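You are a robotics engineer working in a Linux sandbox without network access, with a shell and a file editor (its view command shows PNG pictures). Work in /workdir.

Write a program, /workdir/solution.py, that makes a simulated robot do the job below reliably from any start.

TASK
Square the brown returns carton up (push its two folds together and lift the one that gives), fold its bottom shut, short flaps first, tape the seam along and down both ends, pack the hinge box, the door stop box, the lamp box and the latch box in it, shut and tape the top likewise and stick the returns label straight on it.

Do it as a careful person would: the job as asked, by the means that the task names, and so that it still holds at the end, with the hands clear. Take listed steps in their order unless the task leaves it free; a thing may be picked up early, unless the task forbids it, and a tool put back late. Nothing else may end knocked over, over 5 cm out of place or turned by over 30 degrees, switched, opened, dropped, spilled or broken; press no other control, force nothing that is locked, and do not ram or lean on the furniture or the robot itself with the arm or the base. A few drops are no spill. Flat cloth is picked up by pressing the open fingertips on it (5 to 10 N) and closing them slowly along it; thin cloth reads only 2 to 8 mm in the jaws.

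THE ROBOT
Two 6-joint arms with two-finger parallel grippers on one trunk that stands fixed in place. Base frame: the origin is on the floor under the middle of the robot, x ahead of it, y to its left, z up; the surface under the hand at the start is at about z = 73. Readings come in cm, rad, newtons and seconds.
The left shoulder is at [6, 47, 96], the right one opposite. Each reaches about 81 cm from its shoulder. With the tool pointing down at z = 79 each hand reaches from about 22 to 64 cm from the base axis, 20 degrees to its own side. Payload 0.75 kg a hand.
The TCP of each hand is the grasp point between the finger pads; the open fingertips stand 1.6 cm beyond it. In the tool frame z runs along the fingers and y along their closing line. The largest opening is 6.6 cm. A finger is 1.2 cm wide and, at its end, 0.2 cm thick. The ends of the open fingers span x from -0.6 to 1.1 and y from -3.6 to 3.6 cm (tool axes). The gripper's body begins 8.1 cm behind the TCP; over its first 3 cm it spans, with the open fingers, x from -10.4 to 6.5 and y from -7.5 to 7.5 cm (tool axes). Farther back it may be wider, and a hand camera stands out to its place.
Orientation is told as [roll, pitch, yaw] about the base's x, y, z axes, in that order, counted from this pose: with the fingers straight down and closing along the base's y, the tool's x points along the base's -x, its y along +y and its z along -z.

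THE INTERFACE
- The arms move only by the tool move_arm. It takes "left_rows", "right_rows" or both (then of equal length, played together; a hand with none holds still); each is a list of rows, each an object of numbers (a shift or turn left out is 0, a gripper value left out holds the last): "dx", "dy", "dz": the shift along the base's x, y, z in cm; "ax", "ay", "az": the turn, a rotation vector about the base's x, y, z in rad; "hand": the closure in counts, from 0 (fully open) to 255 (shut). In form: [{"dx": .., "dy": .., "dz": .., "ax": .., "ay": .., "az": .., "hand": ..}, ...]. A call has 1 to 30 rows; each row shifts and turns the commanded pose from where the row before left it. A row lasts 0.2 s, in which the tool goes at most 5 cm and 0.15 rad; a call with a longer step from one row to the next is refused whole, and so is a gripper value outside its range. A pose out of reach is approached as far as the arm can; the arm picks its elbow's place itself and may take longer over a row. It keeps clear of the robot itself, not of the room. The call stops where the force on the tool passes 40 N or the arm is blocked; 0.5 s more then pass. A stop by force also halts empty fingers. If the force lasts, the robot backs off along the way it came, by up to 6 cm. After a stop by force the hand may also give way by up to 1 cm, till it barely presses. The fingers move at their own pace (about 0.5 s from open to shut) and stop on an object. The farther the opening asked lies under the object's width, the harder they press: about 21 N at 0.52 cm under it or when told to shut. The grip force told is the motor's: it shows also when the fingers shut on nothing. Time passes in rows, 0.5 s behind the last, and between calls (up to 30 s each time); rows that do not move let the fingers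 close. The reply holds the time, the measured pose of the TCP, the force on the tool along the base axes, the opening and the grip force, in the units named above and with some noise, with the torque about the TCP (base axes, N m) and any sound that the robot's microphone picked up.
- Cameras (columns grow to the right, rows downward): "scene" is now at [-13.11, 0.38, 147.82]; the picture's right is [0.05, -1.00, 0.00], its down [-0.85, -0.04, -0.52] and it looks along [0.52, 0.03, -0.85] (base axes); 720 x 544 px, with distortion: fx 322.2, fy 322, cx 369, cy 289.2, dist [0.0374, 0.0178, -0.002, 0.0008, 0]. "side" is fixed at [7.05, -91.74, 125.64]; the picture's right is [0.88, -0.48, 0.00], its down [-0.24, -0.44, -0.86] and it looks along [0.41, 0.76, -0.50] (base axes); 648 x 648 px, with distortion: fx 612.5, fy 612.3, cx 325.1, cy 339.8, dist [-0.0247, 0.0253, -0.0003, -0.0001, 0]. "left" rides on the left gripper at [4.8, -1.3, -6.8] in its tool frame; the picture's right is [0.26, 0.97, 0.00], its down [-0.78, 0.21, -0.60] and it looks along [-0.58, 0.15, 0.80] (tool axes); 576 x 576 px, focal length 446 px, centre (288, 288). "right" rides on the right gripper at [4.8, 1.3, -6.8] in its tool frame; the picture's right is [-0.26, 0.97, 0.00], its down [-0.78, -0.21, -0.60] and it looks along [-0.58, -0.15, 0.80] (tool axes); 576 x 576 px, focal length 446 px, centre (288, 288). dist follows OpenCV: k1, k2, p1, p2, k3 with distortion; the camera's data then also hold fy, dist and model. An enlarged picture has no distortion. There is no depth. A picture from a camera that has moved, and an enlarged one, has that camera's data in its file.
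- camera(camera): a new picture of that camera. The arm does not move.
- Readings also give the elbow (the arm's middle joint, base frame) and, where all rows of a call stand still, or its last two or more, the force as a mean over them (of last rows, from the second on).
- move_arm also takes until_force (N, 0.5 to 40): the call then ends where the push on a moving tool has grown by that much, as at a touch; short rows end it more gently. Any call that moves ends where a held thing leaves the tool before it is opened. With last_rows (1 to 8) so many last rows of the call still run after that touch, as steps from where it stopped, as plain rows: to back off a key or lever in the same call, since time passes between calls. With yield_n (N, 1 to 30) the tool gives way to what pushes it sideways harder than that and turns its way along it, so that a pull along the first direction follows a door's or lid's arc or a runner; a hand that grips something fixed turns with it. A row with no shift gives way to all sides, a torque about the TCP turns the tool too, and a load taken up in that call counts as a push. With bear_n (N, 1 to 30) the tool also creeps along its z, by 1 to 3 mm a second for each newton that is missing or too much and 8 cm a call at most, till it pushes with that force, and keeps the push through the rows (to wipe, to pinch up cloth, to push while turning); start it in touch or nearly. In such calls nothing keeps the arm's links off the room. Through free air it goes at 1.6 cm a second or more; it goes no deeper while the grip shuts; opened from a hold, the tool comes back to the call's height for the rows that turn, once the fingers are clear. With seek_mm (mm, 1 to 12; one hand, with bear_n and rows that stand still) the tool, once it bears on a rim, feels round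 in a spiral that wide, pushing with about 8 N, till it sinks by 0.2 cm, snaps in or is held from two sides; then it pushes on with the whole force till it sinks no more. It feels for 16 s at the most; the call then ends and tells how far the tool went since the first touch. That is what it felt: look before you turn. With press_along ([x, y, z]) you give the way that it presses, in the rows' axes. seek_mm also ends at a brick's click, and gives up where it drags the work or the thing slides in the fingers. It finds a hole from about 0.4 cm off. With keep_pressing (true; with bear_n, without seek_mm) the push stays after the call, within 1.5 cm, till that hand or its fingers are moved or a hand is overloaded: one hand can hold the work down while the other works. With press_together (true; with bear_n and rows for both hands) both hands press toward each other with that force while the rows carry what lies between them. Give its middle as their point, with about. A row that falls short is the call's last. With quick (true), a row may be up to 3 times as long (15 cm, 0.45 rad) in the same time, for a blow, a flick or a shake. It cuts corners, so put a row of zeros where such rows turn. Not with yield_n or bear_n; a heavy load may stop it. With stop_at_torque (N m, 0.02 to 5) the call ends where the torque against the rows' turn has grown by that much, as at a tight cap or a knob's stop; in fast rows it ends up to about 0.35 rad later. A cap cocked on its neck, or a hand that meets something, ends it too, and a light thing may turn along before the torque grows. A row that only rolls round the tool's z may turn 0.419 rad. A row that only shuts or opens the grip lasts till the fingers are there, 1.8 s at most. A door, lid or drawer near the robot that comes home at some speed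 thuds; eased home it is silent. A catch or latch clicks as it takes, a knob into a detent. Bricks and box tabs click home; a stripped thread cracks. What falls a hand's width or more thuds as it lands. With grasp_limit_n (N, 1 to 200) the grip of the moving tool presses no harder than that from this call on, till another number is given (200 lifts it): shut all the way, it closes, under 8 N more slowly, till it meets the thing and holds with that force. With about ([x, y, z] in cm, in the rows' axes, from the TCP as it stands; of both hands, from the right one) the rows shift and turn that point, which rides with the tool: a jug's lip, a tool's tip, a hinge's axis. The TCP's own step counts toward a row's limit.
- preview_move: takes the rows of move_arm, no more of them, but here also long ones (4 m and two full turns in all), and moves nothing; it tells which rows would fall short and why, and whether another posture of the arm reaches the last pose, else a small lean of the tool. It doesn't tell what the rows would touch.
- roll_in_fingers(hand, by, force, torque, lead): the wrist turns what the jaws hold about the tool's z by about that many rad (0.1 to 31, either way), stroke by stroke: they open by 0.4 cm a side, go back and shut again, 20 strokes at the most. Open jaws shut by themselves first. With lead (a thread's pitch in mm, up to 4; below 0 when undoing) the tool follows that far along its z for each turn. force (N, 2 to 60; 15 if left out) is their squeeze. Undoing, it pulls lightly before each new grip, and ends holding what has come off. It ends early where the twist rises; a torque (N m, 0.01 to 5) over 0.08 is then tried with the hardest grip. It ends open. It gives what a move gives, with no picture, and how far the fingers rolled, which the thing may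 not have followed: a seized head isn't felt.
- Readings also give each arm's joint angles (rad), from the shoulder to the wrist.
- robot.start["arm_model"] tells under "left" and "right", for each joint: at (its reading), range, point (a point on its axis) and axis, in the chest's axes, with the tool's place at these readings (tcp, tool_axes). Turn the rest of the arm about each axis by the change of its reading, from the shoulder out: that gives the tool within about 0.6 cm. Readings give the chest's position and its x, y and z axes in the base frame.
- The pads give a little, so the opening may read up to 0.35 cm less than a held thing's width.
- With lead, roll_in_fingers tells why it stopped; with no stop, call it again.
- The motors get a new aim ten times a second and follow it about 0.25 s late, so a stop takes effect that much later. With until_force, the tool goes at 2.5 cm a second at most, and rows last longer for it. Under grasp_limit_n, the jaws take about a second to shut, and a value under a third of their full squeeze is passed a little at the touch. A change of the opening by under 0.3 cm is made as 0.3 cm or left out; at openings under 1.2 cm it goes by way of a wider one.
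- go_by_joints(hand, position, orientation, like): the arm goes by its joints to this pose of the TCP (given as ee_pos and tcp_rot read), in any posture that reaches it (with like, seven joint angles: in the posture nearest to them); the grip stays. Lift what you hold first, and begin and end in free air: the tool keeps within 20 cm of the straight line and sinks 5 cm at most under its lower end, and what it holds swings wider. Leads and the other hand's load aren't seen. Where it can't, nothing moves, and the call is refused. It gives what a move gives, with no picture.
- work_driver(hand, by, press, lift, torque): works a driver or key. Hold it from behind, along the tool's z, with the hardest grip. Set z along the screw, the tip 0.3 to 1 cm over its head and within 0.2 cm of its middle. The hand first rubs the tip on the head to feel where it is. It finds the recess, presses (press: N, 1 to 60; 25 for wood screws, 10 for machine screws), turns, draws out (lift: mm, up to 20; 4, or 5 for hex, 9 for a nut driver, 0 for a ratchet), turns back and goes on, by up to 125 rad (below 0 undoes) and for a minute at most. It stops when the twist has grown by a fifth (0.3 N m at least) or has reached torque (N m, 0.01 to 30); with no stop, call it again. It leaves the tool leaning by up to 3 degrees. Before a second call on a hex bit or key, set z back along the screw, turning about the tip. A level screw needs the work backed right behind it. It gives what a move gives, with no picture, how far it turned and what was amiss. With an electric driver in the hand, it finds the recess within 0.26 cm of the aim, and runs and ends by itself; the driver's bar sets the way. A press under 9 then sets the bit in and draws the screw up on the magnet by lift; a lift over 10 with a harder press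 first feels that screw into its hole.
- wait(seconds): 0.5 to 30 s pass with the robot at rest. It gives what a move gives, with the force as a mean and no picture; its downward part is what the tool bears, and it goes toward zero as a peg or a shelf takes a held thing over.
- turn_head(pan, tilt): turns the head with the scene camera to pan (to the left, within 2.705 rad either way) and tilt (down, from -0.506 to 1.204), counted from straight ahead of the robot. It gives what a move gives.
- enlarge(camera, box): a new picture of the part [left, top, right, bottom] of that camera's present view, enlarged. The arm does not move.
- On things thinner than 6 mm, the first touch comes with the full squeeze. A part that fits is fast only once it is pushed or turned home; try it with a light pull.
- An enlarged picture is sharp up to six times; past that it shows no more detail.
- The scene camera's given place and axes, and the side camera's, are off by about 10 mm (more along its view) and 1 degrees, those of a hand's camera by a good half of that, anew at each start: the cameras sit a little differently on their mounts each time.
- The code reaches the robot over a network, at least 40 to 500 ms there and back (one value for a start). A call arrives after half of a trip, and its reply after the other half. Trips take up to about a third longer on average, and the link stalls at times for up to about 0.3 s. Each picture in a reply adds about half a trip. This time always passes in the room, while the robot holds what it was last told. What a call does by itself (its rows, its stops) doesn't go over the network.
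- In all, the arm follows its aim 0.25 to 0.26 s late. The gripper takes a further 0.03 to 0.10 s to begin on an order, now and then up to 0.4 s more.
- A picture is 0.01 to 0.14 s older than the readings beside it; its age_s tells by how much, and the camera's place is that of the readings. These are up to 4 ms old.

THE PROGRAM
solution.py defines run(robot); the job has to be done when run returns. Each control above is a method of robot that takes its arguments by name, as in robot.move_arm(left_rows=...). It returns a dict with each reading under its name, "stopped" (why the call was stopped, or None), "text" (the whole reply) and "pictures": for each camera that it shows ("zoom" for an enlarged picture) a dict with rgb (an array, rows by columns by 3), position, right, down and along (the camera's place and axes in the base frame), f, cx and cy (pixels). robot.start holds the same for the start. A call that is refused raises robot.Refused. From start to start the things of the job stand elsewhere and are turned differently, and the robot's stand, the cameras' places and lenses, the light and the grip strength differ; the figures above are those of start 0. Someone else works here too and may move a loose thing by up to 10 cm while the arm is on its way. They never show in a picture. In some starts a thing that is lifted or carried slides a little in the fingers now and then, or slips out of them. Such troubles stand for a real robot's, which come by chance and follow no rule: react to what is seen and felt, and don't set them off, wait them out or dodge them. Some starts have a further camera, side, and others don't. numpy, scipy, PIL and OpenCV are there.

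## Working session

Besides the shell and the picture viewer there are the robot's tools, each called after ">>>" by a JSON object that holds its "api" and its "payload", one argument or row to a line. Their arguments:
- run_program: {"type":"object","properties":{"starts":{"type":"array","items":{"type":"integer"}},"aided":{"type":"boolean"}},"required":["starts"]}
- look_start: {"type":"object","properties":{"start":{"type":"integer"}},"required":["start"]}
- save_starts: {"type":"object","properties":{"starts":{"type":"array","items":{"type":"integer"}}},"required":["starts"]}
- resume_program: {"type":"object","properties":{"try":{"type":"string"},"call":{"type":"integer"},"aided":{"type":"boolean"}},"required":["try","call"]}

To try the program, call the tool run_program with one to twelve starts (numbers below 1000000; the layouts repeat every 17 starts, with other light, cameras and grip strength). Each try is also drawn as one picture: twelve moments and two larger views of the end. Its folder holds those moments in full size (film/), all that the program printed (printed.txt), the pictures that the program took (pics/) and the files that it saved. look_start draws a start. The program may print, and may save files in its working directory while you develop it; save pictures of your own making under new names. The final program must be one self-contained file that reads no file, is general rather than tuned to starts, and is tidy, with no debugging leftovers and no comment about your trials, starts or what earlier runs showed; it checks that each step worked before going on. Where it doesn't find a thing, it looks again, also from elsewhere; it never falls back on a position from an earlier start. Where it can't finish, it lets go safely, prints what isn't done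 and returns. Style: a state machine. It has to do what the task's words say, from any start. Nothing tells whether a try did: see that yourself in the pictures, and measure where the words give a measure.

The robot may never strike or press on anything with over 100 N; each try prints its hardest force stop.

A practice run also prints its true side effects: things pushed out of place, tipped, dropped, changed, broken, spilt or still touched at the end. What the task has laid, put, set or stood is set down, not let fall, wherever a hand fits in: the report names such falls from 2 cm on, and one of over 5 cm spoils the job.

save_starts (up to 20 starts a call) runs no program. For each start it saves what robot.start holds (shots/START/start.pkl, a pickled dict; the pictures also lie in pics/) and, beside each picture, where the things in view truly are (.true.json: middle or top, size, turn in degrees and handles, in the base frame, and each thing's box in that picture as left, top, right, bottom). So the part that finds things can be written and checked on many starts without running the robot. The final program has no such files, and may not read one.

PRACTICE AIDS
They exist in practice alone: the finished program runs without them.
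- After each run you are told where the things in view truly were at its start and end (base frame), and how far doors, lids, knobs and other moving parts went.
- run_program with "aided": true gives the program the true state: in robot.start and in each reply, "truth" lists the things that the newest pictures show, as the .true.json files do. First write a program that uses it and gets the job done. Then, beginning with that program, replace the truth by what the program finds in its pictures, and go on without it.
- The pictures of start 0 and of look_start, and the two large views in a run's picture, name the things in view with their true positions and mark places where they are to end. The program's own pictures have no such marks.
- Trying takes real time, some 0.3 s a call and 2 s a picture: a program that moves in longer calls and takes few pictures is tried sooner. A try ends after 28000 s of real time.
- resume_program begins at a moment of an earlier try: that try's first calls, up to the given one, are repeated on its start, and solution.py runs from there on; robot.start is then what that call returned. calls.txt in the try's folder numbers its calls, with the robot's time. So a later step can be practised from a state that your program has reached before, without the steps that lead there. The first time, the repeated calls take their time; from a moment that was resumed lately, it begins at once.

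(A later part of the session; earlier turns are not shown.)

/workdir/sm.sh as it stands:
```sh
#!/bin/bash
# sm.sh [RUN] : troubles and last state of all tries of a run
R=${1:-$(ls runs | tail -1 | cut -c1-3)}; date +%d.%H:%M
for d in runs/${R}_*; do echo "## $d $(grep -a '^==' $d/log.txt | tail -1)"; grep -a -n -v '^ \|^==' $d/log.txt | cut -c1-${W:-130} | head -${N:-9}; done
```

```bash
cd /workdir && cat src/e_job.py | sed -n 1,340p
```

```text
# ---------------------------------------------------------------- the job

FLAT = dict(roll=90, corner=2)
PINCH_X = 45.0
BOTTOM, TURNING, PACKING, TOP, LABELLING = range(5)


class Work:
    """What all steps share: the arms, the eyes, and what is known of the things."""

    def __init__(self, robot):
        self.arms = Arms(robot)
        self.eyes = Eyes(self.arms)
        self.carton = self.gun = self.gun_home = self.board = self.tray = self.label = None
        self.label_grasp = self.box_taken = None
        self.held = GUN_HELD.inverse()
        self.boxes, self.packed = {}, []
        self.stage, self.troubles = BOTTOM, 0
        self.squeeze, self.overbend, self.spread, self.lean = 20, 129, 15, 3.5
        self.gun_in_place, self.taped, self.label_off = True, False, False

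    @property
    def home(self):
        """Where the carton is worked on: clear of the tape gun, and out of the boxes' way or in both hands' reach."""
        y, yaw = (-28, -57) if self.stage == PACKING else (-22, -55)
        return Carton(38.5, max(y, self.gun_home.at(ROLL)[1] + 20.5), yaw)

    def others(self, *without):
        """The blocks of everything on the bench but the carton."""
        blocks = [box for name, box in self.boxes.items() if name not in without]
        blocks += [standing(self.tray, TRAY)] + [self.board] * ("board" not in without)
        blocks += feeder_blocks(self.label)[:1 if "label" in without else 2]
        return blocks + ([] if self.gun is None or "gun" in without else gun_blocks(self.gun))

    def travel(self, hand, poses, *without, gently=False):
        self.arms.travel(hand, poses, self.others(*without) + self.carton.blocks(), gently)

    def park(self, *hands):
        for hand in hands or HANDS:
            if norm(self.arms.pose(hand).p - PARK[hand].p) > 3:
                self.travel(hand, PARK[hand])

    def look(self, **doubts):
        if self.taped or self.stage in (TURNING, LABELLING):
            doubts.update(flaps=0, corner=1)
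        self.carton = self.eyes.carton(self.carton, **doubts)
        return self.carton

    def find_gun(self):
        """The gun's home is where it was first seen, or where someone else has put it since."""
        self.gun = self.eyes.gun(self.gun)
        if self.gun_home is None or self.gun_in_place and norm(self.gun.p - self.gun_home.p) > 3.5:
            self.gun_home = self.gun

    def find_box(self, name):
        elsewhere = gun_blocks(self.gun) + [standing(Pose(level(self.carton.pose.p, BENCH), turn(Z, self.carton.yaw)), (LONG, WIDE, 9))]
        self.boxes[name] = self.eyes.box(name, self.boxes.get(name), self.tray, elsewhere)
        return self.boxes[name]

    def is_skewed(self, below=85.5):
        return self.stage == BOTTOM and self.carton.corner < below

    def unmoved(self):
        """Makes sure that nobody has moved the carton while the arms were on their way."""
        before = self.carton
        if not self.look(place=5, yaw=10).lies_at(before, 1.0, 5):
            raise Trouble("the carton has been moved")

    def best(self, what, options, room, cost=lambda option: 0, enough=2.0):
        """The option that leaves the most room, up to enough, for the least cost."""
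        worth, choice, gap = -np.inf, None, -np.inf
        for option in sorted(options, key=cost):
            if enough - cost(option) <= worth:
                break
            left = room(option)
            if min(left, enough) - cost(option) > worth:
                worth, choice, gap = min(left, enough) - cost(option), option, left
        if gap < -0.8:
            raise Trouble(f"there is no room to {what}")
        return choice

    def shove(self, goal):
        """Pushes the standing carton toward a place, with the fingertips on one of its walls."""
        arms, now, others = self.arms, self.carton, self.others()

        def fingers(way, side, along, hand, skew, tilt):
            walls = [c.wall(side) for c in way]
            poses = [tip(w.at((along, 1.5, 0.6)), tool(azimuth(-w.R[:, 2]) + skew, tilt)) for w in walls]
            return [poses[0].shifted(3 * walls[0].R[:, 2])] + poses

        def room(option):
            poses, hand = fingers(*option), option[3]
            return min(arms.room(hand, poses, others, 0), arms.room(hand, poses[:1], now.blocks(), 0),
                       gap_between(outline(option[0][-1].blocks()), others))

        def cost(option):
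            end = option[0][-1]
            return 0.5 * np.hypot(end.x - goal.x, end.y - goal.y) + 0.17 * abs(end.yaw - goal.yaw) + abs(option[4]) / 90

        pushes = [(now.pushed(side, along, distance), side, along) for side in range(4)
                  for along in np.linspace(-0.4, 0.4, 9) * SPAN[side] for distance in (2, 4, 6, 8, 10, 12)]
        option = self.best("push the carton", [(*push, *how) for push in pushes for how in
                                               itertools.product(HANDS[::-1], (0, 40, -40), (35, 55))], room, cost, 1.5)
        poses, hand = fingers(*option), option[3]
        arms.grip(hand, 0)
        self.travel(hand, poses)
        self.unmoved()
        arms.glide(**{hand: poses[1:]}, step=1)
        arms.glide(**{hand: poses[-1].back(4)})
        self.carton = option[0][-1]
        self.park(hand)


class Opening(Work):
    """From the flat carton to a square tube that stands with its bottom flaps up."""

    def fold_poses(self, carton):
        """The left fingertips as a stop at the left fold, and the right ones beside the right fold."""
        middle = level(carton.pose.p, BENCH) - 2 * carton.m
        return (tip(middle - 21.4 * carton.e, tool(carton.yaw + 10, 28, 90)),
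                tip(middle + 22.1 * carton.e + 0.2 * Z, tool(carton.yaw + 180, 9, 180)))

    def opening_room(self, carton):
        stop, pusher = self.fold_poses(carton)
        others = self.others("board")
        return min(self.arms.room(LEFT, [stop.shifted(2 * carton.e), stop], others, 0),
                   self.arms.room(RIGHT, [pusher], others), gap_between(outline(carton.blocks()), others))

    def drag_poses(self, carton):
        """Fingertips on the flat carton: the left ones near its left corner, the right ones beyond its middle."""
        middle = level(carton.pose.p, BENCH + 1.0)
        return {LEFT: tip(middle - 16 * carton.e - 9 * carton.m, tool(carton.yaw + 25, 12)),
                RIGHT: tip(middle + 3 * carton.e, tool(carton.yaw + 120, 4))}

    def drag_flat(self):
        """Draws the flat carton to where both hands get at its folds; it takes two hands to turn it."""
        arms, now = self.arms, self.look(place=5, yaw=10)
        start, others = self.drag_poses(now), self.others()

        def room(place):
            left = [start[LEFT], self.drag_poses(place)[LEFT]]
            return min(self.opening_room(place), np.inf if place.yaw == now.yaw else arms.room(LEFT, left, others, 0))

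        places = [now.but(x=x, y=y, yaw=yaw) for x in np.arange(PINCH_X, 35, -2) for y in np.arange(-36, -2, 1.5)
                  for yaw in (now.yaw, -90)[:1 + (abs(now.yaw + 90) > 4)]]
        goal = self.best("open the carton", places, room,
                         lambda c: 0.07 * (PINCH_X - c.x) + 0.02 * abs(c.yaw + 90) + 0.02 * abs(c.y - now.y), 1.8)
        if room(now) > min(room(goal), 1.6) - 0.5 or now.lies_at(goal, 0.7, 3):
            return self.open_up
        end = self.drag_poses(goal)
        if goal.yaw == now.yaw:
            del start[LEFT]
        for hand in start:
            arms.grip(hand, 0)
            self.travel(hand, [start[hand].shifted(5 * Z), start[hand], end[hand]])
        self.unmoved()
        arms.reach(**{hand: pose.shifted(0.8 * Z) for hand, pose in start.items()})
        height = {hand: arms.press(hand, pose, -8 * Z).p[2] for hand, pose in start.items()}
        arms.glide(**{h: Push(Pose(level(end[h].p, height[h]), end[h].R), -9 * Z)
                      for h in start}, step=1, twist=0.04)
        arms.glide(**{hand: arms.pose(hand).shifted(6 * Z) for hand in start})
        self.carton = goal
        self.park()
        return self.drag_flat

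    def open_up(self):
        """Pushes the two folds together and lifts the right one, which gives."""
        arms, carton = self.arms, self.carton
        stop, pusher = self.fold_poses(carton)
        e = carton.e
        arms.grip(LEFT, 0)
        arms.grip(RIGHT, JAW)
        self.travel(LEFT, [stop.shifted(9 * Z), stop, stop.shifted(2 * e)])
        self.travel(RIGHT, [pusher.shifted(9 * Z), pusher, pusher.shifted(-13 * e + 16 * Z)])
        self.unmoved()
        arms.reach(left=stop.shifted(0.8 * Z), right=pusher.shifted(0.8 * Z))
        stop = arms.press(LEFT, stop, -4 * Z)
        pusher = arms.press(RIGHT, pusher, -4 * Z).shifted(0.3 * Z)
        arms.glide(right=pusher.shifted(0.5 * Z))
        arms.reach(right=pusher, tolerance=0.1)
        arms.glide(left=Push(stop, -5 * Z + 4 * e), right=pusher.shifted(-2 * e), step=0.5)
        squeeze, self.squeeze = -self.squeeze * e, min(self.squeeze + 3, 26)
        pusher = arms.press(RIGHT, pusher.shifted(-2 * e), squeeze, within=4)
        swing = [pusher.shifted(WIDE * ((cos(a) - 1) * e + sin(a) * Z)) for a in range(80)]
        arms.glide(right=[Push(swing[a], squeeze) for a in (3, 6, 10, 14)], step=0.3)
        arms.glide(right=[Push(swing[a], squeeze * max(0, 1 - (a - 14) / 24)) for a in range(20, 45, 6)], step=1)
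        if arms.error(RIGHT) @ e > -2:
            arms.glide(right=swing[50:75:6], step=1)
            arms.glide(right=[swing[a].shifted((74 - a) / 22 * e) for a in range(66, 10, -8)], step=1.5)
        else:
            arms.glide(right=[Push(swing[a], -5 * e) for a in (26, 14, 2)] + [swing[2].shifted(2 * e)], step=1)
        arms.glide(left=stop.shifted(-0.5 * e + 10 * Z), right=swing[18].shifted(3 * e + 9 * Z))
        self.carton = carton.but(corner=15)
        self.park()
        if self.look(place=2, yaw=5, corner=12).corner < 10:
            raise Trouble("the carton has not opened")
        return self.push_out

    def raised_edge(self, carton):
        """The point on the free edge of the far flap that lies abreast of the carton's middle."""
        flap = carton.flap(FAR)
        return flap.at((flap.local(carton.pose.p)[0], FLAP / 2, 0))

    def push_out(self):
        """Pushes the half-open carton away from the platform, so that the hand fits in between."""
        now = self.carton
        goal = now.but(x=PINCH_X + 0.5, y=now.y + (PINCH_X - now.x) * now.m[1])
        if now.x > PINCH_X - 1.1:
            return self.stand_up
        start, end = (tip(self.raised_edge(c) + 1.5 * c.e - 1.1 * c.m - 1.5 * Z, tool(c.yaw + 90, 0))
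                      for c in (now, goal))
        start = start.shifted(-1.2 * now.m)
        self.arms.grip(RIGHT, JAW)
        self.travel(RIGHT, [start.shifted(6 * Z), start, end])
        self.arms.reach(right=[start, end], step=1, twist=0.04)
        self.arms.glide(right=[end.shifted(-now.m), end.shifted(-now.m + 7 * Z)])
        self.carton = goal
        self.park(RIGHT)
        self.look(place=3, yaw=8, corner=5)
        return self.push_out

    def flap_pinch(self, carton, along, tilt, side=FAR):
        """The right hand holding a long flap of the standing carton from above."""
        return Pose(carton.flap(side).at((along, 2.9, 0)), tool(carton.yaw + 90, tilt, -90))

    def stand_up_way(self, stood, skew):
        """The right hand's way under the far flap, up with the carton and down to where it stands."""
        carton = self.carton
        edge, m = self.raised_edge(carton), carton.m
        R, skewed = tool(carton.yaw + 90, 40, -90), turn(Y, skew)
        under = [tip(edge + ahead * m + up * Z, R @ skewed, -np.sign(R[2, 1])) for ahead, up in
                 ((-1.2, 6), (-1.2, -1.1), (1.8, -3.3), (2.5, 1.6))]
        hanging = Pose(level(carton.pose.p, 103) - 1.3 * m, tool(carton.yaw + 90, 5, -90) @ skewed)
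        rise = [(under[-1].toward(hanging, f), sin(75 * f) / sin(75)) for f in np.linspace(0.2, 1, 5)]
        rise = [Pose(level(pose.p, under[-1].p[2] + share * (103 - under[-1].p[2])), pose.R) for pose, share in rise]
        down = self.flap_pinch(stood, carton.wall(FAR).local(edge)[0], -10)
        return under, rise, [Pose(down.p, down.R @ skewed)]

    def stand_up(self):
        """Pinches the far flap, lifts the carton by it and stands it on its top flaps."""
        arms, stood = self.arms, self.home.but(corner=26, far=-12)
        skew = self.best("take the far flap", (0, 15, 28), lambda s: 6 * arms.leeway(RIGHT, sum(self.stand_up_way(stood, s), [])),
                         lambda s: s / 80)
        under, rise, (down,) = self.stand_up_way(stood, skew)
        arms.grip(RIGHT, JAW)
        self.travel(RIGHT, under + rise + [down])
        self.unmoved()
        arms.glide(right=under[1:3], step=1.5)
        arms.glide(right=under[3], step=1)
        if not 0.05 < arms.grip(RIGHT, 0) < 1.5:
            raise Trouble("the far flap is not in the fingers")
        arms.glide(right=rise, step=1.5, twist=0.06)
        arms.glide(right=[down.shifted(3.5 * Z), down], step=1, twist=0.05)
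        self.carton = stood
        if abs(self.look(place=3, yaw=10, corner=12, roll=12).roll) > 30:
            raise Trouble("the carton does not stand")
        arms.grip(RIGHT, 2.5)
        arms.reach(right=self.flap_pinch(self.look(place=2, yaw=5, corner=6, roll=8, flaps=10), 2, -3), step=1)
        return self.pinch_far_flap

    def wall_push(self, carton, how, gap=0.0):
        """The shut left fingers on the left wall."""
        wall, (skew, tilt, roll) = carton.wall(LEFT_END), how
        R = tool(carton.yaw + (carton.corner - 100) / 2 + skew, tilt, roll)
        return Push(tip(wall.at((-3, 2.8, 0.5 + gap)), R), -3 * wall.R[:, 2] * (gap <= 0))

    def take_far_flap(self):
        arms, carton = self.arms, self.carton
        pinch = self.flap_pinch(carton, 2, 3)
        arms.grip(RIGHT, 4)
        self.travel(RIGHT, [raised(RIGHT, pinch, 5), pinch, self.flap_pinch(carton.at_place_of(self.home), 2, 0)])
        self.unmoved()
        arms.reach(right=pinch)
        return self.pinch_far_flap

    def pinch_far_flap(self):
        if self.arms.grip(RIGHT, 0) < 0.05:
            raise Trouble("the far flap is not in the fingers")
        return self.square_up

    def push_left_wall(self, along):
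        """Pushes the left wall past square, further each time, while the right hand holds the far flap."""
        arms, now, others = self.arms, self.carton, self.others()
        way = [now.but(corner=a) for a in np.linspace(now.corner, self.overbend, 9)]
        after = now.but(corner=np.clip(self.overbend - 45, now.corner, 90))

        def poses(how):
            return ([self.wall_push(now, how, 5).pose] + [self.wall_push(c, how).pose for c in way]
                    + [self.wall_push(after, how, gap).pose for gap in (1, 5)])

        how = self.best("push the left wall", list(itertools.product((0, -12, 12, -25), (60, 50, 70), (90, -90))),
                        lambda h: arms.room(LEFT, poses(h), others, 0), lambda h: abs(h[0]) / 40 + abs(h[1] - 60) / 50, 1.2)
        arms.grip(LEFT, 0)
        self.travel(LEFT, poses(how))
        arms.glide(left=self.wall_push(now, how, 1).pose)
        arms.glide([self.wall_push(c, how) for c in way], [self.flap_pinch(c, along, -2) for c in way], step=1.2)
        arms.glide(poses(how)[-2:], self.flap_pinch(after, along, -2), step=1.2)
        self.carton = after

    def square_up(self):
        """Draws the carton to its place by the far flap, squares it and lets go to see how it stays."""
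        arms = self.arms
        along = self.carton.wall(FAR).local(arms.pose(RIGHT).p)[0]
        self.carton = self.carton.but(roll=0, far=-5).at_place_of(self.home)
        arms.glide(right=self.flap_pinch(self.carton, along, -2), step=1, twist=0.05)
        skewed = self.is_skewed()
        if skewed:
            self.push_left_wall(along)
        arms.grip(RIGHT, 3)
        arms.wait(2.5)
        carton = self.look(place=3, yaw=8, corner=18 if skewed else 4, flaps=8)
        self.overbend += skewed * np.clip(0.85 * (91 - carton.corner), 0, 15)
        if self.is_skewed() or not carton.lies_at(self.home, 1.5, 4):
            arms.reach(right=self.flap_pinch(carton, 2, -3), step=1)
            return self.pinch_far_flap
        arms.rise(RIGHT, 6)
        self.park()
        return self.pack if self.stage == PACKING else self.fold_short_flaps


class Shutting(Work):
    """Folds the flaps at the upper end; the left hand ends up holding them down."""

    def spread_flap(self):
        """Bends a long flap outward that leans in, where it bars the way of the boxes and of the short flaps."""
        arms, carton = self.arms, self.carton
        angle, self.spread = -self.spread, min(self.spread + 5, 30)
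        side, bent = (NEAR, carton.but(near=angle)) if carton.near > carton.far else (FAR, carton.but(far=angle))
        pinch, out = self.flap_pinch(carton, 0, 0, side), self.flap_pinch(bent, 0, -0.8 * angle if side == NEAR else 0.4 * angle, side)
        arms.grip(RIGHT, 4)
        self.travel(RIGHT, [raised(RIGHT, pinch, 5), pinch, out])
        self.unmoved()
        arms.reach(right=pinch)
        if arms.grip(RIGHT, 0) < 0.05:
            raise Trouble("the long flap is not in the fingers")
        arms.glide(right=[Push(pinch, -8 * Z), Push(out, -8 * Z)], step=0.4, rest=4)
        arms.grip(RIGHT, 4)
        arms.rise(RIGHT, 6)
```

>>> {"api": "run_program", "payload": {
  "starts": [0,1,2,3,6,8,14,15],
  "aided": true
}}

```text
start 0: the program ran to its end; ended at 1667 s after 1254 calls; force stops 1, the hardest at 49 N; side effects: none; picture: runs/099_start0/film.png
truly, at the start (base frame, cm): brown returns carton middle [37.9, -21.5, 73.2], turned -76.0 degrees; hinge box middle [30.6, 16.3, 74.9], turned -87.0 degrees; brown returns carton inside top [33.5, -22.6, 81.8], turned -76.0 degrees; door stop box middle [31.1, 6.1, 75.4], turned -87.0 degrees; lamp box middle [38.4, 16.7, 76.3], turned -87.0 degrees; latch box middle [39.1, 6.6, 75.1], turned -87.0 degrees; returns label middle [50.4, 1.5, 80.5], turned -61.0 degrees; brown returns carton left wall middle [37.0, -18.1, 73.9], turned to 2.0 degrees (shut 90.0, open 0.0); brown returns carton left bottom flap middle [28.3, -20.2, 73.9], turned to 0.0 degrees (shut 90.0, open 0.0); brown returns carton front bottom flap middle [28.8, -23.7, 73.2], turned to 0.0 degrees (shut 90.0, open 0.0); brown returns carton left top flap middle [45.8, -16.0, 73.9], turned to 0.0 degrees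 (shut 90.0, open 0.0); brown returns carton front top flap middle [47.0, -19.3, 73.2], turned to 0.0 degrees (shut 90.0, open 0.0); spares tray middle [34.9, 11.3, 73.6], turned -87.0 degrees; label feeder middle [52.7, 2.8, 76.7], turned -61.0 degrees; brown returns carton back wall middle [41.9, -38.1, 74.2], turned to 178.0 degrees (shut 90.0, open 0.0); brown returns carton back bottom flap middle [32.7, -40.3, 74.2], turned to 0.0 degrees (shut 90.0, open 0.0)
truly, at the end (base frame, cm): brown returns carton middle [45.0, 2.9, 79.3], turned -62.0 degrees; hinge box middle [44.5, -0.9, 76.0], turned 115.0 degrees; brown returns carton inside top [37.4, -0.9, 74.6], turned -62.0 degrees; door stop box middle [39.2, 6.3, 77.0], turned 114.0 degrees; lamp box middle [30.0, 5.6, 77.5], turned -82.0 degrees; latch box middle [38.1, -4.8, 76.0], turned -48.0 degrees; returns label middle [51.2, 2.1, 82.1], turned -62.0 degrees; blue tape gun middle [43.2, -65.1, 75.9], turned 18.0 degrees
truly, parts that move: brown returns carton left wall turns from 90 (shut) to 0 (open) degrees: 2 at the start, 2 to 135 on the way, 91.9 at the end; brown returns carton left bottom flap turns from 90 (shut) to 0 (open) degrees: 0 at the start, -0.1 to 100.6 on the way, 89.7 at the end; brown returns carton front bottom flap turns from 90 (shut) to 0 (open) degrees: 0 at the start, -1.1 to 90.3 on the way, 90 at the end; brown returns carton left top flap turns from 90 (shut) to 0 (open) degrees: 0 at the start, -1.4 to 99.4 on the way, 90 at the end; brown returns carton front top flap turns from 90 (shut) to 0 (open) degrees: 0 at the start, -3.7 to 90.3 on the way, 90.3 at the end; brown returns carton back wall turns from 90 (shut) to 0 (open) degrees: 178 at the start, 45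 to 178 on the way, 88.1 at the end; brown returns carton back bottom flap turns from 90 (shut) to 0 (open) degrees: 0 at the start, -14.6 to 90.4 on the way, 90 at the end; brown returns carton back top flap turns from 90 (shut) to 0 (open) degrees: 0 at the start, -8.2 to 90.3 on the way, 90.2 at the end

start 1: the program ran to its end; ended at 1528 s after 952 calls; force stops 0; side effects: none; picture: runs/099_start1/film.png
truly, at the start (base frame, cm): brown returns carton middle [37.9, -13.5, 73.2], turned -93.0 degrees; hinge box middle [38.2, 7.6, 74.9], turned 83.0 degrees; brown returns carton inside top [33.5, -13.2, 81.8], turned -93.0 degrees; door stop box middle [39.4, 17.7, 75.4], turned 83.0 degrees; lamp box middle [30.4, 8.5, 76.3], turned 83.0 degrees; latch box middle [31.4, 18.7, 75.1], turned 83.0 degrees; returns label middle [50.9, 8.3, 80.5], turned -104.0 degrees; spares tray middle [34.8, 13.2, 73.6], turned 83.0 degrees; brown returns carton back wall middle [37.0, -30.4, 74.2], turned to 178.0 degrees (shut 90.0, open 0.0); brown returns carton back top flap middle [46.4, -30.9, 74.2], turned to 0.0 degrees (shut 90.0, open 0.0); brown returns carton right wall middle [36.8, -34.0, 73.5], turned to 2.0 degrees (shut 90.0, open 0.0); brown returns carton back bottom flap middle [27.6, -29.9, 74.2], turned to 0.0 degrees (shut 90.0, open 0.0); brown returns carton left wall middle [38.1, -10.0, 73.9], turned to 2.0 degrees (shut 90.0, open 0.0); brown returns carton front top flap middle [47.3, -14.0, 73.2], turned to 0.0 degrees (shut 90.0, open 0.0); brown returns carton right top flap middle [45.8, -34.4, 73.5], turned to -0.0 degrees (shut 90.0, open 0.0); brown returns carton left top flap middle [47.1, -10.4, 73.9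], turned to 0.0 degrees (shut 90.0, open 0.0)
truly, at the end (base frame, cm): hinge box middle [41.7, -20.5, 75.0], turned 130.0 degrees; brown returns carton inside top [38.3, -22.0, 73.8], turned -59.0 degrees; door stop box middle [37.1, -15.4, 75.7], turned 122.0 degrees; lamp box middle [32.0, -18.3, 76.6], turned 123.0 degrees; latch box middle [36.0, -24.5, 75.2], turned -58.0 degrees; returns label middle [34.5, -23.5, 83.5], turned -149.0 degrees; blue tape gun middle [44.1, -57.4, 75.9], turned 4.0 degrees; brown returns carton right top flap middle [42.4, -28.8, 82.6], turned to 93.8 degrees (shut 90.0, open 0.0); brown returns carton back top flap middle [34.6, -24.3, 83.3], turned to 90.2 degrees (shut 90.0, open 0.0); brown returns carton back wall middle [30.9, -26.6, 78.2], turned to 90.3 degrees (shut 90.0, open 0.0); brown returns carton right wall middle [44.7, -32.5, 78.2], turned to 89.7 degrees (shut 90.0, open 0.0); brown returns carton right bottom flap middle [42.4, -28.8, 73.5], turned to 89.7 degrees (shut 90.0, open 0.0); brown returns carton back bottom flap middle [34.6, -24.3, 73.2], turned to 90.0 degrees (shut 90.0, open 0.0); brown returns carton front top flap middle [42.0, -19.7, 83.3], turned to 90.2 degrees (shut 90.0, open 0.0); brown returns carton left top flap middle [34.2, -15.3, 82.9], turned to 90.0 degrees (shut 90.0, open 0.0)
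truly, parts that move: brown returns carton back wall turns from 90 (shut) to 0 (open) degrees: 178 at the start, 45 to 178 on the way, 90.3 at the end; brown returns carton back top flap turns from 90 (shut) to 0 (open) degrees: 0 at the start, -6.7 to 90.3 on the way, 90.2 at the end; brown returns carton right wall turns from 90 (shut) to 0 (open) degrees: 2 at the start, 2 to 135 on the way, 89.7 at the end; brown returns carton back bottom flap turns from 90 (shut) to 0 (open) degrees: 0 at the start, -22 to 90.3 on the way, 90 at the end; brown returns carton left wall turns from 90 (shut) to 0 (open) degrees: 2 at the start, 2 to 135 on the way, 89.7 at the end; brown returns carton front top flap turns from 90 (shut) to 0 (open) degrees: 0 at the start, -4.3 to 90.6 on the way, 90.2 at the end; brown returns carton right top flap turns from 90 (shut) to 0 (open) degrees: -0 at the start, -0 to 164.3 on the way, 93.8 at the end; brown returns carton left top flap turns from 90 (shut) to 0 (open) degrees: 0 at the start, -1.4 to 99.9 on the way, 90 at the end

start 2: the program ran to its end; ended at 1163 s after 844 calls; force stops 0; side effects: none; picture: runs/099_start2/film.png
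truly, at the start (base frame, cm): brown returns carton middle [37.4, -9.4, 73.2], turned -93.0 degrees; hinge box middle [29.4, 10.7, 74.9], turned 3.0 degrees; brown returns carton inside top [32.9, -9.1, 81.8], turned -93.0 degrees; door stop box middle [39.6, 11.2, 75.4], turned 3.0 degrees; lamp box middle [29.0, 18.5, 76.3], turned 3.0 degrees; latch box middle [39.2, 19.2, 75.1], turned 3.0 degrees; returns label middle [52.4, 18.9, 80.5], turned -77.0 degrees; spares tray middle [34.4, 15.0, 73.6], turned 3.0 degrees; label feeder middle [54.9, 19.4, 76.7], turned -77.0 degrees; brown returns carton left bottom flap middle [28.6, -5.4, 73.9], turned to 0.0 degrees (shut 90.0, open 0.0); brown returns carton left wall middle [37.6, -5.9, 73.9], turned to 2.0 degrees (shut 90.0, open 0.0); brown returns carton front bottom flap middle [28.0, -8.9, 73.2], turned to 0.0 degrees (shut 90.0, open 0.0); brown returns carton back wall middle [36.5, -26.3, 74.2], turned to 178.0 degrees (shut 90.0, open 0.0); brown returns carton back bottom flap middle [27.1, -25.8, 74.2], turned to 0.0 degrees (shut 90.0, open 0.0); brown returns carton left top flap middle [46.6, -6.3, 73.9], turned to 0.0 degrees (shut 90.0, open 0.0); brown returns carton front top flap middle [46.8, -9.9, 73.2], turned to 0.0 degrees (shut 90.0, open 0.0)
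truly, at the end (base frame, cm): brown returns carton middle [44.1, -23.8, 78.2], turned -56.0 degrees; hinge box middle [39.4, -27.2, 74.9], turned 124.0 degrees; brown returns carton inside top [36.9, -28.7, 73.8], turned -56.0 degrees; door stop box middle [35.2, -21.5, 75.7], turned -55.0 degrees; lamp box middle [29.9, -25.2, 76.6], turned -56.0 degrees; latch box middle [34.4, 0.8, 74.7], turned -61.0 degrees; returns label middle [52.4, 18.9, 80.5], turned -77.0 degrees; brown returns carton back top flap middle [29.6, -33.7, 87.6], turned to -1.4 degrees (shut 90.0, open 0.0); brown returns carton right top flap middle [43.7, -38.7, 87.2], turned to 0.7 degrees (shut 90.0, open 0.0); brown returns carton back wall middle [29.7, -33.6, 78.2], turned to 90.2 degrees (shut 90.0, open 0.0); blue tape gun middle [43.8, -52.6, 75.9], turned 9.0 degrees; brown returns carton right wall middle [43.7, -38.8, 78.2], turned to 89.8 degrees (shut 90.0, open 0.0); brown returns carton right bottom flap middle [41.3, -35.2, 73.6], turned to 89.9 degrees (shut 90.0, open 0.0); brown returns carton back bottom flap middle [33.3, -31.2, 73.2], turned to 90.1 degrees (shut 90.0, open 0.0); brown returns carton front top flap middle [44.2, -23.8, 87.6], turned to -1.4 degrees (shut 90.0, open 0.0); brown returns carton left top flap middle [30.0, -18.6, 87.2], turned to -1.0 degrees (shut 90.0, open 0.0)
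truly, parts that move: brown returns carton left bottom flap turns from 90 (shut) to 0 (open) degrees: 0 at the start, -0.6 to 100.3 on the way, 89.9 at the end; brown returns carton left wall turns from 90 (shut) to 0 (open) degrees: 2 at the start, 2 to 135 on the way, 89.8 at the end; brown returns carton front bottom flap turns from 90 (shut) to 0 (open) degrees: 0 at the start, -1.5 to 90.3 on the way, 90.1 at the end; brown returns carton back wall turns from 90 (shut) to 0 (open) degrees: 178 at the start, 45 to 178 on the way, 90.2 at the end; brown returns carton back bottom flap turns from 90 (shut) to 0 (open) degrees: 0 at the start, -21.7 to 90.4 on the way, 90.1 at the end; brown returns carton left top flap turns from 90 (shut) to 0 (open) degrees: 0 at the start, -2.2 to 0 on the way, -1 at the end; brown returns carton front top flap turns from 90 (shut) to 0 (open) degrees: 0 at the start, -5.6 to 2.7 on the way, -1.4 at the end; brown returns carton back top flap turns from 90 (shut) to 0 (open) degrees: 0 at the start, -5.4 to 4.5 on the way, -1.4 at the end

start 3: the program ran to its end; ended at 1162 s after 829 calls; force stops 0; side effects: returns stops is still touched; picture: runs/099_start3/film.png
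truly, at the start (base frame, cm): brown returns carton middle [47.0, -21.8, 73.2], turned -90.0 degrees; hinge box middle [32.9, 17.4, 74.9], turned -71.0 degrees; brown returns carton inside top [42.5, -21.8, 81.8], turned -90.0 degrees; door stop box middle [36.2, 7.8, 75.4], turned -71.0 degrees; lamp box middle [40.3, 19.9, 76.3], turned -71.0 degrees; latch box middle [43.8, 10.3, 75.1], turned -71.0 degrees; returns label middle [56.9, 5.7, 80.5], turned -90.0 degrees; spares tray middle [38.4, 13.8, 73.6], turned -71.0 degrees; label feeder middle [59.5, 5.7, 76.7], turned -90.0 degrees; brown returns carton front bottom flap middle [37.6, -21.8, 73.2], turned to 0.0 degrees (shut 90.0, open 0.0); brown returns carton left bottom flap middle [38.0, -18.3, 73.9], turned to 0.0 degrees (shut 90.0, open 0.0); brown returns carton back bottom flap middle [37.6, -38.8, 74.2], turned to 0.0 degrees (shut 90.0, open 0.0); brown returns carton left wall middle [47.0, -18.3, 73.9], turned to 2.0 degrees (shut 90.0, open 0.0); brown returns carton back wall middle [47.0, -38.8, 74.2], turned to 178.0 degrees (shut 90.0, open 0.0); brown returns carton right bottom flap middle [38.0, -42.3, 73.5], turned to -0.0 degrees (shut 90.0, open 0.0); brown returns carton left top flap middle [56.0, -18.3, 73.9], turned to 0.0 degrees (shut 90.0, open 0.0)
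truly, at the end (base frame, cm): brown returns carton middle [45.6, -23.5, 78.2], turned -57.0 degrees; hinge box middle [41.8, -26.7, 75.1], turned 122.0 degrees; brown returns carton inside top [38.3, -28.2, 73.8], turned -57.0 degrees; door stop box middle [56.0, -3.4, 99.3], turned 178.0 degrees; lamp box middle [40.4, 20.0, 76.3], turned -71.0 degrees; latch box middle [43.9, 10.5, 75.1], turned -71.0 degrees; returns label middle [56.9, 5.7, 80.5], turned -90.0 degrees; label feeder middle [59.5, 5.7, 76.7], turned -90.0 degrees; brown returns carton front top flap middle [45.7, -23.4, 87.6], turned to -1.0 degrees (shut 90.0, open 0.0); brown returns carton left top flap middle [31.8, -18.0, 87.2], turned to 1.3 degrees (shut 90.0, open 0.0); brown returns carton left wall middle [31.7, -18.0, 78.2], turned to 89.8 degrees (shut 90.0, open 0.0); spares tray middle [38.5, 13.9, 73.6], turned -71.0 degrees; brown returns carton front bottom flap middle [42.0, -25.8, 73.2], turned to 90.2 degrees (shut 90.0, open 0.0); brown returns carton left bottom flap middle [34.1, -21.6, 73.6], turned to 89.9 degrees (shut 90.0, open 0.0); brown returns carton right top flap middle [44.9, -38.4, 87.2], turned to 0.6 degrees (shut 90.0, open 0.0); carton leaflet middle [79.0, -29.3, 86.3], turned -90.0 degrees
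truly, parts that move: brown returns carton front bottom flap turns from 90 (shut) to 0 (open) degrees: 0 at the start, -0.3 to 90.3 on the way, 90.2 at the end; brown returns carton left bottom flap turns from 90 (shut) to 0 (open) degrees: 0 at the start, -0.2 to 110.3 on the way, 89.9 at the end; brown returns carton back bottom flap turns from 90 (shut) to 0 (open) degrees: 0 at the start, -13.5 to 90.3 on the way, 90.2 at the end; brown returns carton left wall turns from 90 (shut) to 0 (open) degrees: 2 at the start, 2 to 135 on the way, 89.8 at the end; brown returns carton back wall turns from 90 (shut) to 0 (open) degrees: 178 at the start, 45 to 178 on the way, 90.2 at the end; brown returns carton right bottom flap turns from 90 (shut) to 0 (open) degrees: -0 at the start, -0.2 to 157.3 on the way, 89.9 at the end; brown returns carton left top flap turns from 90 (shut) to 0 (open) degrees: 0 at the start, -1.4 to 4.2 on the way, 1.3 at the end; brown returns carton front top flap turns from 90 (shut) to 0 (open) degrees: 0 at the start, -1 to 2 on the way, -1 at the end

start 6: the program ran to its end; ended at 2024 s after 1182 calls; force stops 0; side effects: none; picture: runs/099_start6/film.png
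truly, at the start (base frame, cm): brown returns carton middle [43.9, -12.5, 73.2], turned -90.0 degrees; hinge box middle [34.7, 18.7, 74.9], turned -89.0 degrees; brown returns carton inside top [39.5, -12.5, 81.8], turned -90.0 degrees; door stop box middle [34.8, 8.5, 75.4], turned -89.0 degrees; lamp box middle [42.5, 18.7, 76.3], turned -89.0 degrees; latch box middle [42.8, 8.5, 75.1], turned -89.0 degrees; returns label middle [58.1, 14.8, 80.5], turned -124.0 degrees; spares tray middle [38.7, 13.5, 73.6], turned -89.0 degrees; brown returns carton left bottom flap middle [34.9, -9.0, 73.9], turned to 0.0 degrees (shut 90.0, open 0.0); brown returns carton front bottom flap middle [34.5, -12.5, 73.2], turned to 0.0 degrees (shut 90.0, open 0.0); brown returns carton back bottom flap middle [34.7, -29.5, 74.2], turned to 0.0 degrees (shut 90.0, open 0.0); brown returns carton left wall middle [43.9, -8.9, 73.9], turned to 2.0 degrees (shut 90.0, open 0.0); label feeder middle [60.2, 13.4, 76.7], turned -124.0 degrees; brown returns carton back wall middle [44.1, -29.4, 74.2], turned to 178.0 degrees (shut 90.0, open 0.0); brown returns carton right bottom flap middle [35.1, -33.0, 73.5], turned to -0.0 degrees (shut 90.0, open 0.0); brown returns carton right wall middle [44.1, -33.0, 73.5], turned to 2.0 degrees (shut 90.0, open 0.0)
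truly, at the end (base frame, cm): brown returns carton middle [45.2, -17.2, 78.2], turned -58.0 degrees; hinge box middle [40.6, -20.6, 75.0], turned 122.0 degrees; brown returns carton inside top [37.8, -21.8, 73.8], turned -58.0 degrees; door stop box middle [36.8, -14.9, 75.7], turned 124.0 degrees; lamp box middle [31.4, -18.1, 76.6], turned -58.0 degrees; latch box middle [35.2, -24.0, 75.2], turned -59.0 degrees; returns label middle [34.0, -23.4, 83.5], turned -148.0 degrees; brown returns carton right top flap middle [42.0, -28.5, 82.9], turned to 90.0 degrees (shut 90.0, open 0.0); brown returns carton back top flap middle [34.1, -24.1, 83.3], turned to 90.2 degrees (shut 90.0, open 0.0); brown returns carton back wall middle [30.5, -26.4, 78.2], turned to 90.2 degrees (shut 90.0, open 0.0); brown returns carton right wall middle [44.3, -32.2, 78.2], turned to 89.8 degrees (shut 90.0, open 0.0); blue tape gun middle [49.8, -49.1, 75.9], turned 4.0 degrees; brown returns carton right bottom flap middle [42.0, -28.5, 73.5], turned to 89.7 degrees (shut 90.0, open 0.0); brown returns carton front top flap middle [41.5, -19.5, 83.3], turned to 90.2 degrees (shut 90.0, open 0.0); brown returns carton back bottom flap middle [34.1, -24.1, 73.2], turned to 90.0 degrees (shut 90.0, open 0.0); brown returns carton left top flap middle [33.7, -15.1, 82.9], turned to 89.9 degrees (shut 90.0, open 0.0)
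truly, parts that move: brown returns carton left bottom flap turns from 90 (shut) to 0 (open) degrees: 0 at the start, -0.2 to 108.4 on the way, 89.7 at the end; brown returns carton front bottom flap turns from 90 (shut) to 0 (open) degrees: 0 at the start, -0.8 to 90.3 on the way, 90 at the end; brown returns carton back bottom flap turns from 90 (shut) to 0 (open) degrees: 0 at the start, -13.6 to 90.4 on the way, 90 at the end; brown returns carton left wall turns from 90 (shut) to 0 (open) degrees: 2 at the start, 2 to 135 on the way, 89.8 at the end; brown returns carton back wall turns from 90 (shut) to 0 (open) degrees: 178 at the start, 45 to 178 on the way, 90.2 at the end; brown returns carton right bottom flap turns from 90 (shut) to 0 (open) degrees: -0 at the start, -0.1 to 165.1 on the way, 89.7 at the end; brown returns carton right wall turns from 90 (shut) to 0 (open) degrees: 2 at the start, 2 to 135 on the way, 89.8 at the end; brown returns carton left top flap turns from 90 (shut) to 0 (open) degrees: 0 at the start, -1.4 to 98.7 on the way, 89.9 at the end

start 8: the program ran to its end; ended at 1473 s after 1086 calls; force stops 5, the hardest at 56 N; side effects: none; picture: runs/099_start8/film.png
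truly, at the start (base frame, cm): brown returns carton middle [37.8, -5.2, 73.2], turned -84.0 degrees; hinge box middle [37.2, 20.4, 74.9], turned 79.0 degrees; brown returns carton inside top [33.4, -5.7, 81.8], turned -84.0 degrees; door stop box middle [39.1, 30.5, 75.4], turned 79.0 degrees; lamp box middle [29.5, 21.9, 76.3], turned 79.0 degrees; latch box middle [31.3, 32.0, 75.1], turned 79.0 degrees; returns label middle [55.6, 23.1, 80.5], turned -115.0 degrees; brown returns carton left wall middle [37.4, -1.7, 73.9], turned to 2.0 degrees (shut 90.0, open 0.0); brown returns carton left bottom flap middle [28.5, -2.7, 73.9], turned to 0.0 degrees (shut 90.0, open 0.0); brown returns carton front bottom flap middle [28.5, -6.2, 73.2], turned to 0.0 degrees (shut 90.0, open 0.0); brown returns carton left top flap middle [46.4, -0.7, 73.9], turned to 0.0 degrees (shut 90.0, open 0.0); spares tray middle [34.3, 26.3, 73.6], turned 79.0 degrees; brown returns carton front top flap middle [47.1, -4.2, 73.2], turned to 0.0 degrees (shut 90.0, open 0.0); brown returns carton back wall middle [39.6, -22.1, 74.2], turned to 178.0 degrees (shut 90.0, open 0.0); brown returns carton back bottom flap middle [30.3, -23.1, 74.2], turned to 0.0 degrees (shut 90.0, open 0.0); brown returns carton back top flap middle [49.0, -21.1, 74.2], turned to 0.0 degrees (shut 90.0, open 0.0)
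truly, at the end (base frame, cm): brown returns carton middle [50.9, -0.5, 78.2], turned -56.0 degrees; hinge box middle [46.4, -3.6, 74.9], turned 130.0 degrees; brown returns carton inside top [43.7, -5.4, 73.8], turned -56.0 degrees; door stop box middle [42.1, 1.0, 75.7], turned -51.0 degrees; lamp box middle [36.8, -2.6, 76.6], turned -60.0 degrees; latch box middle [40.8, -7.7, 75.0], turned -56.0 degrees; returns label middle [55.6, 23.1, 80.5], turned -115.0 degrees; brown returns carton right wall middle [50.6, -15.5, 78.2], turned to 89.7 degrees (shut 90.0, open 0.0); brown returns carton right bottom flap middle [48.2, -12.0, 73.5], turned to 89.7 degrees (shut 90.0, open 0.0); brown returns carton right top flap middle [48.2, -12.0, 82.9], turned to 90.4 degrees (shut 90.0, open 0.0); blue tape gun middle [43.1, -42.4, 75.9], turned 20.0 degrees; brown returns carton back bottom flap middle [40.2, -8.0, 73.2], turned to 90.0 degrees (shut 90.0, open 0.0); brown returns carton back wall middle [36.6, -10.4, 78.2], turned to 90.3 degrees (shut 90.0, open 0.0); brown returns carton front bottom flap middle [47.3, -3.0, 73.2], turned to 90.0 degrees (shut 90.0, open 0.0); brown returns carton back top flap middle [40.2, -8.0, 83.3], turned to 90.2 degrees (shut 90.0, open 0.0); brown returns carton front top flap middle [47.3, -3.0, 83.3], turned to 90.3 degrees (shut 90.0, open 0.0)
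truly, parts that move: brown returns carton left wall turns from 90 (shut) to 0 (open) degrees: 2 at the start, 2 to 135 on the way, 89.7 at the end; brown returns carton left bottom flap turns from 90 (shut) to 0 (open) degrees: 0 at the start, 0 to 103.4 on the way, 89.7 at the end; brown returns carton front bottom flap turns from 90 (shut) to 0 (open) degrees: 0 at the start, -0.2 to 90.3 on the way, 90 at the end; brown returns carton left top flap turns from 90 (shut) to 0 (open) degrees: 0 at the start, -1.7 to 96.1 on the way, 90 at the end; brown returns carton front top flap turns from 90 (shut) to 0 (open) degrees: 0 at the start, -5.2 to 90.3 on the way, 90.3 at the end; brown returns carton back wall turns from 90 (shut) to 0 (open) degrees: 178 at the start, 45 to 178 on the way, 90.3 at the end; brown returns carton back bottom flap turns from 90 (shut) to 0 (open) degrees: 0 at the start, -17.2 to 90.4 on the way, 90 at the end; brown returns carton back top flap turns from 90 (shut) to 0 (open) degrees: 0 at the start, -1.1 to 90.3 on the way, 90.2 at the end

start 14: the program ran to its end; ended at 1040 s after 781 calls; force stops 0; side effects: none; picture: runs/099_start14/film.png
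truly, at the start (base frame, cm): brown returns carton middle [42.0, -11.8, 73.2], turned -90.0 degrees; hinge box middle [32.9, 24.1, 74.9], turned -95.0 degrees; brown returns carton inside top [37.5, -11.8, 81.8], turned -90.0 degrees; door stop box middle [31.9, 13.9, 75.4], turned -95.0 degrees; lamp box middle [40.7, 23.3, 76.3], turned -95.0 degrees; latch box middle [39.9, 13.1, 75.1], turned -95.0 degrees; returns label middle [51.9, 15.7, 80.5], turned -90.0 degrees; brown returns carton left bottom flap middle [33.0, -8.3, 73.9], turned to 0.0 degrees (shut 90.0, open 0.0); brown returns carton front bottom flap middle [32.6, -11.8, 73.2], turned to 0.0 degrees (shut 90.0, open 0.0); brown returns carton left wall middle [42.0, -8.3, 73.9], turned to 2.0 degrees (shut 90.0, open 0.0); brown returns carton back bottom flap middle [32.6, -28.8, 74.2], turned to 0.0 degrees (shut 90.0, open 0.0); brown returns carton back wall middle [42.0, -28.8, 74.2], turned to 178.0 degrees (shut 90.0, open 0.0); brown returns carton left top flap middle [51.0, -8.3, 73.9], turned to 0.0 degrees (shut 90.0, open 0.0); brown returns carton front top flap middle [51.4, -11.8, 73.2], turned to 0.0 degrees (shut 90.0, open 0.0); brown returns carton right bottom flap middle [33.0, -32.3, 73.5], turned to -0.0 degrees (shut 90.0, open 0.0); spares tray middle [36.4, 18.5, 73.6], turned -95.0 degrees
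truly, at the end (base frame, cm): brown returns carton middle [44.7, -23.7, 78.2], turned -57.0 degrees; hinge box middle [40.1, -27.0, 74.9], turned 123.0 degrees; brown returns carton inside top [37.4, -28.4, 73.8], turned -57.0 degrees; door stop box middle [36.1, -21.1, 75.7], turned 128.0 degrees; lamp box middle [30.8, -24.8, 76.6], turned -58.0 degrees; latch box middle [39.9, 13.1, 75.1], turned -95.0 degrees; returns label middle [51.9, 15.7, 80.5], turned -90.0 degrees; spares tray middle [36.4, 18.5, 73.6], turned -95.0 degrees; label feeder middle [54.5, 15.7, 76.7], turned -90.0 degrees; brown returns carton back top flap middle [30.1, -33.1, 87.6], turned to -0.1 degrees (shut 90.0, open 0.0); brown returns carton right top flap middle [44.0, -38.6, 87.2], turned to 0.3 degrees (shut 90.0, open 0.0); brown returns carton back wall middle [30.1, -33.1, 78.2], turned to 90.2 degrees (shut 90.0, open 0.0); blue tape gun middle [43.3, -55.7, 75.9], turned 9.0 degrees; brown returns carton right wall middle [44.0, -38.6, 78.2], turned to 89.8 degrees (shut 90.0, open 0.0); brown returns carton left top flap middle [30.8, -18.1, 87.2], turned to -0.9 degrees (shut 90.0, open 0.0); brown returns carton left wall middle [30.8, -18.2, 78.2], turned to 89.8 degrees (shut 90.0, open 0.0)
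truly, parts that move: brown returns carton left bottom flap turns from 90 (shut) to 0 (open) degrees: 0 at the start, -0.2 to 99.4 on the way, 89.8 at the end; brown returns carton front bottom flap turns from 90 (shut) to 0 (open) degrees: 0 at the start, -0.2 to 90.3 on the way, 90.1 at the end; brown returns carton left wall turns from 90 (shut) to 0 (open) degrees: 2 at the start, 2 to 135 on the way, 89.8 at the end; brown returns carton back bottom flap turns from 90 (shut) to 0 (open) degrees: 0 at the start, -27.2 to 90.3 on the way, 90.1 at the end; brown returns carton back wall turns from 90 (shut) to 0 (open) degrees: 178 at the start, 45 to 178 on the way, 90.2 at the end; brown returns carton left top flap turns from 90 (shut) to 0 (open) degrees: 0 at the start, -1.4 to 0 on the way, -0.9 at the end; brown returns carton front top flap turns from 90 (shut) to 0 (open) degrees: 0 at the start, -2.8 to 2.5 on the way, -1.4 at the end; brown returns carton right bottom flap turns from 90 (shut) to 0 (open) degrees: -0 at the start, -0 to 162.6 on the way, 89.9 at the end

start 15: the program ran to its end; ended at 1759 s after 953 calls; force stops 0; side effects: none; picture: runs/099_start15/film.png
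truly, at the start (base frame, cm): brown returns carton middle [45.1, -15.0, 73.2], turned -90.0 degrees; hinge box middle [41.2, 13.1, 74.9], turned 75.0 degrees; brown returns carton inside top [40.6, -15.0, 81.8], turned -90.0 degrees; door stop box middle [43.9, 23.0, 75.4], turned 75.0 degrees; lamp box middle [33.7, 15.2, 76.3], turned 75.0 degrees; latch box middle [36.2, 25.1, 75.1], turned 75.0 degrees; returns label middle [58.4, 6.0, 80.5], turned -90.0 degrees; brown returns carton left bottom flap middle [36.1, -11.5, 73.9], turned to 0.0 degrees (shut 90.0, open 0.0); brown returns carton front bottom flap middle [35.7, -15.0, 73.2], turned to 0.0 degrees (shut 90.0, open 0.0); brown returns carton left wall middle [45.0, -11.5, 73.9], turned to 2.0 degrees (shut 90.0, open 0.0); brown returns carton back bottom flap middle [35.7, -32.0, 74.2], turned to 0.0 degrees (shut 90.0, open 0.0); brown returns carton back wall middle [45.1, -32.0, 74.2], turned to 178.0 degrees (shut 90.0, open 0.0); brown returns carton left top flap middle [54.0, -11.4, 73.9], turned to 0.0 degrees (shut 90.0, open 0.0); brown returns carton front top flap middle [54.4, -14.9, 73.2], turned to 0.0 degrees (shut 90.0, open 0.0); brown returns carton back top flap middle [54.5, -31.9, 74.2], turned to 0.0 degrees (shut 90.0, open 0.0); spares tray middle [38.7, 19.2, 73.6], turned 75.0 degrees
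truly, at the end (base frame, cm): brown returns carton middle [45.1, -16.7, 78.2], turned -59.0 degrees; hinge box middle [40.6, -19.9, 75.0], turned -53.0 degrees; brown returns carton inside top [37.7, -21.2, 73.8], turned -59.0 degrees; door stop box middle [36.6, -14.5, 75.7], turned -54.0 degrees; lamp box middle [31.6, -17.3, 76.6], turned -57.0 degrees; latch box middle [35.3, -23.6, 75.2], turned -59.0 degrees; returns label middle [34.0, -22.7, 83.5], turned -150.0 degrees; brown returns carton right top flap middle [41.7, -28.1, 82.9], turned to 90.0 degrees (shut 90.0, open 0.0); brown returns carton back top flap middle [34.1, -23.7, 83.3], turned to 90.2 degrees (shut 90.0, open 0.0); blue tape gun middle [48.8, -60.8, 75.9], turned 8.0 degrees; brown returns carton right wall middle [44.0, -31.8, 78.2], turned to 89.0 degrees (shut 90.0, open 0.0); brown returns carton back wall middle [30.4, -25.9, 78.2], turned to 91.0 degrees (shut 90.0, open 0.0); brown returns carton back bottom flap middle [34.1, -23.7, 73.2], turned to 90.0 degrees (shut 90.0, open 0.0); brown returns carton front top flap middle [41.4, -18.9, 83.3], turned to 90.2 degrees (shut 90.0, open 0.0); spares tray middle [38.7, 19.2, 73.6], turned 75.0 degrees; brown returns carton left top flap middle [33.8, -14.5, 82.9], turned to 89.9 degrees (shut 90.0, open 0.0)
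truly, parts that move: brown returns carton left bottom flap turns from 90 (shut) to 0 (open) degrees: 0 at the start, -0.1 to 102.8 on the way, 89.7 at the end; brown returns carton front bottom flap turns from 90 (shut) to 0 (open) degrees: 0 at the start, 0 to 90.3 on the way, 90 at the end; brown returns carton left wall turns from 90 (shut) to 0 (open) degrees: 2 at the start, 2 to 135 on the way, 89 at the end; brown returns carton back bottom flap turns from 90 (shut) to 0 (open) degrees: 0 at the start, -14.8 to 90.3 on the way, 90 at the end; brown returns carton back wall turns from 90 (shut) to 0 (open) degrees: 178 at the start, 45 to 178 on the way, 91 at the end; brown returns carton left top flap turns from 90 (shut) to 0 (open) degrees: 0 at the start, -1.6 to 99.2 on the way, 89.9 at the end; brown returns carton front top flap turns from 90 (shut) to 0 (open) degrees: 0 at the start, -2.9 to 90.5 on the way, 90.2 at the end; brown returns carton back top flap turns from 90 (shut) to 0 (open) degrees: 0 at the start, -4.9 to 90.3 on the way, 90.2 at the end
```

```bash
cd /workdir; N=12 ./sm.sh 099
```

```text
30.17:36
## runs/099_start0 == recover n=1254 t=1666.6
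89:check_tape: the tape has a gap
252:tape_right_end: the tape has not caught on the top
295:tape_left_end: the left arm was stopped on its way: stopped (left hand): the force on the tool passed its limit at 49 N (the r
314:recover: the tray is nowhere to be seen
332:recover: the tray is nowhere to be seen
350:recover: the tray is nowhere to be seen
368:recover: the tray is nowhere to be seen
386:recover: the tray is nowhere to be seen
## runs/099_start1 == press_label n=918 t=1490.8
147:stow: the right arm has no free way to [ 36. -22.  97.]
215:fold_far_flap: the left arm can't reach [ 30. -23.  84.]
## runs/099_start14 == recover n=781 t=1040.2
2:survey: the hands' cameras have not made out the bench
22:open_up: the carton has not opened
38:open_up: the carton has not opened
64:square_up: a move ended early: out of reach
212:hand_over: the latch box has been moved
226:hand_over: the latch box has been moved
240:hand_over: the latch box has been moved
254:hand_over: the latch box has been moved
## runs/099_start15 == press_label n=915 t=1711.1
66:tape_right_end: the tape has not caught on the wall
91:tape_right_end: the right hand finds nothing to press on
## runs/099_start2 == pack n=844 t=1162.6
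83:tape_right_end: the tape has not caught on the top
193:hand_over: the latch box has been moved
207:take_far_flap: the right arm has no posture for [ 45. -25.  96.]
221:take_far_flap: the right arm has no posture for [ 45. -25.  96.]
235:take_far_flap: the right arm has no posture for [ 45. -25.  96.]
249:take_far_flap: the right arm has no posture for [ 45. -25.  96.]
263:take_far_flap: the right arm has no posture for [ 45. -25.  96.]
## runs/099_start3 == recover n=829 t=1161.9
31:open_up: the carton has not opened
47:open_up: the carton has not opened
112:tape_right_end: the tape has not caught on the wall
139:tape_right_end: the tape has not caught on the wall
163:tape_right_end: the tape has not caught on the wall
224:set_upright: the upper flap is not in the fingers
264:stow: the right arm has no free way to [ 38. -21.  97.]
284:stow: the right arm has no free way to [ 37. -21.  97.]
## runs/099_start6 == press_label n=1141 t=1975.0
19:open_up: the carton has not opened
48:square_up: a move ended early: out of reach
106:tape_right_end: the tape has not caught on the wall
144:tape_left_end: the right arm can't reach [ 19.  11. 108.]
177:tape_right_end: the tape has not caught on the top
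## runs/099_start8 == recover n=1086 t=1472.6
22:open_up: the carton has not opened
38:open_up: the carton has not opened
57:open_up: a move ended early: stopped in row 1 (right hand): the arm was blocked; the commanded pose is now the measured one
323:tape_left_end: the left arm was stopped on its way: stopped (left hand): the force on the tool passed its limit at 51 N (the r
335:check_tape: the right arm was stopped on its way: stopped (right hand): the force on the tool passed its limit at 47 N (the re
346:check_tape: the right arm was stopped on its way: stopped (right hand): the force on the tool passed its limit at 56 N (the re
357:check_tape: the right arm was stopped on its way: stopped (right hand): the force on the tool passed its limit at 43 N (the re
368:check_tape: the right arm was stopped on its way: stopped (right hand): the force on the tool passed its limit at 45 N (the re
```

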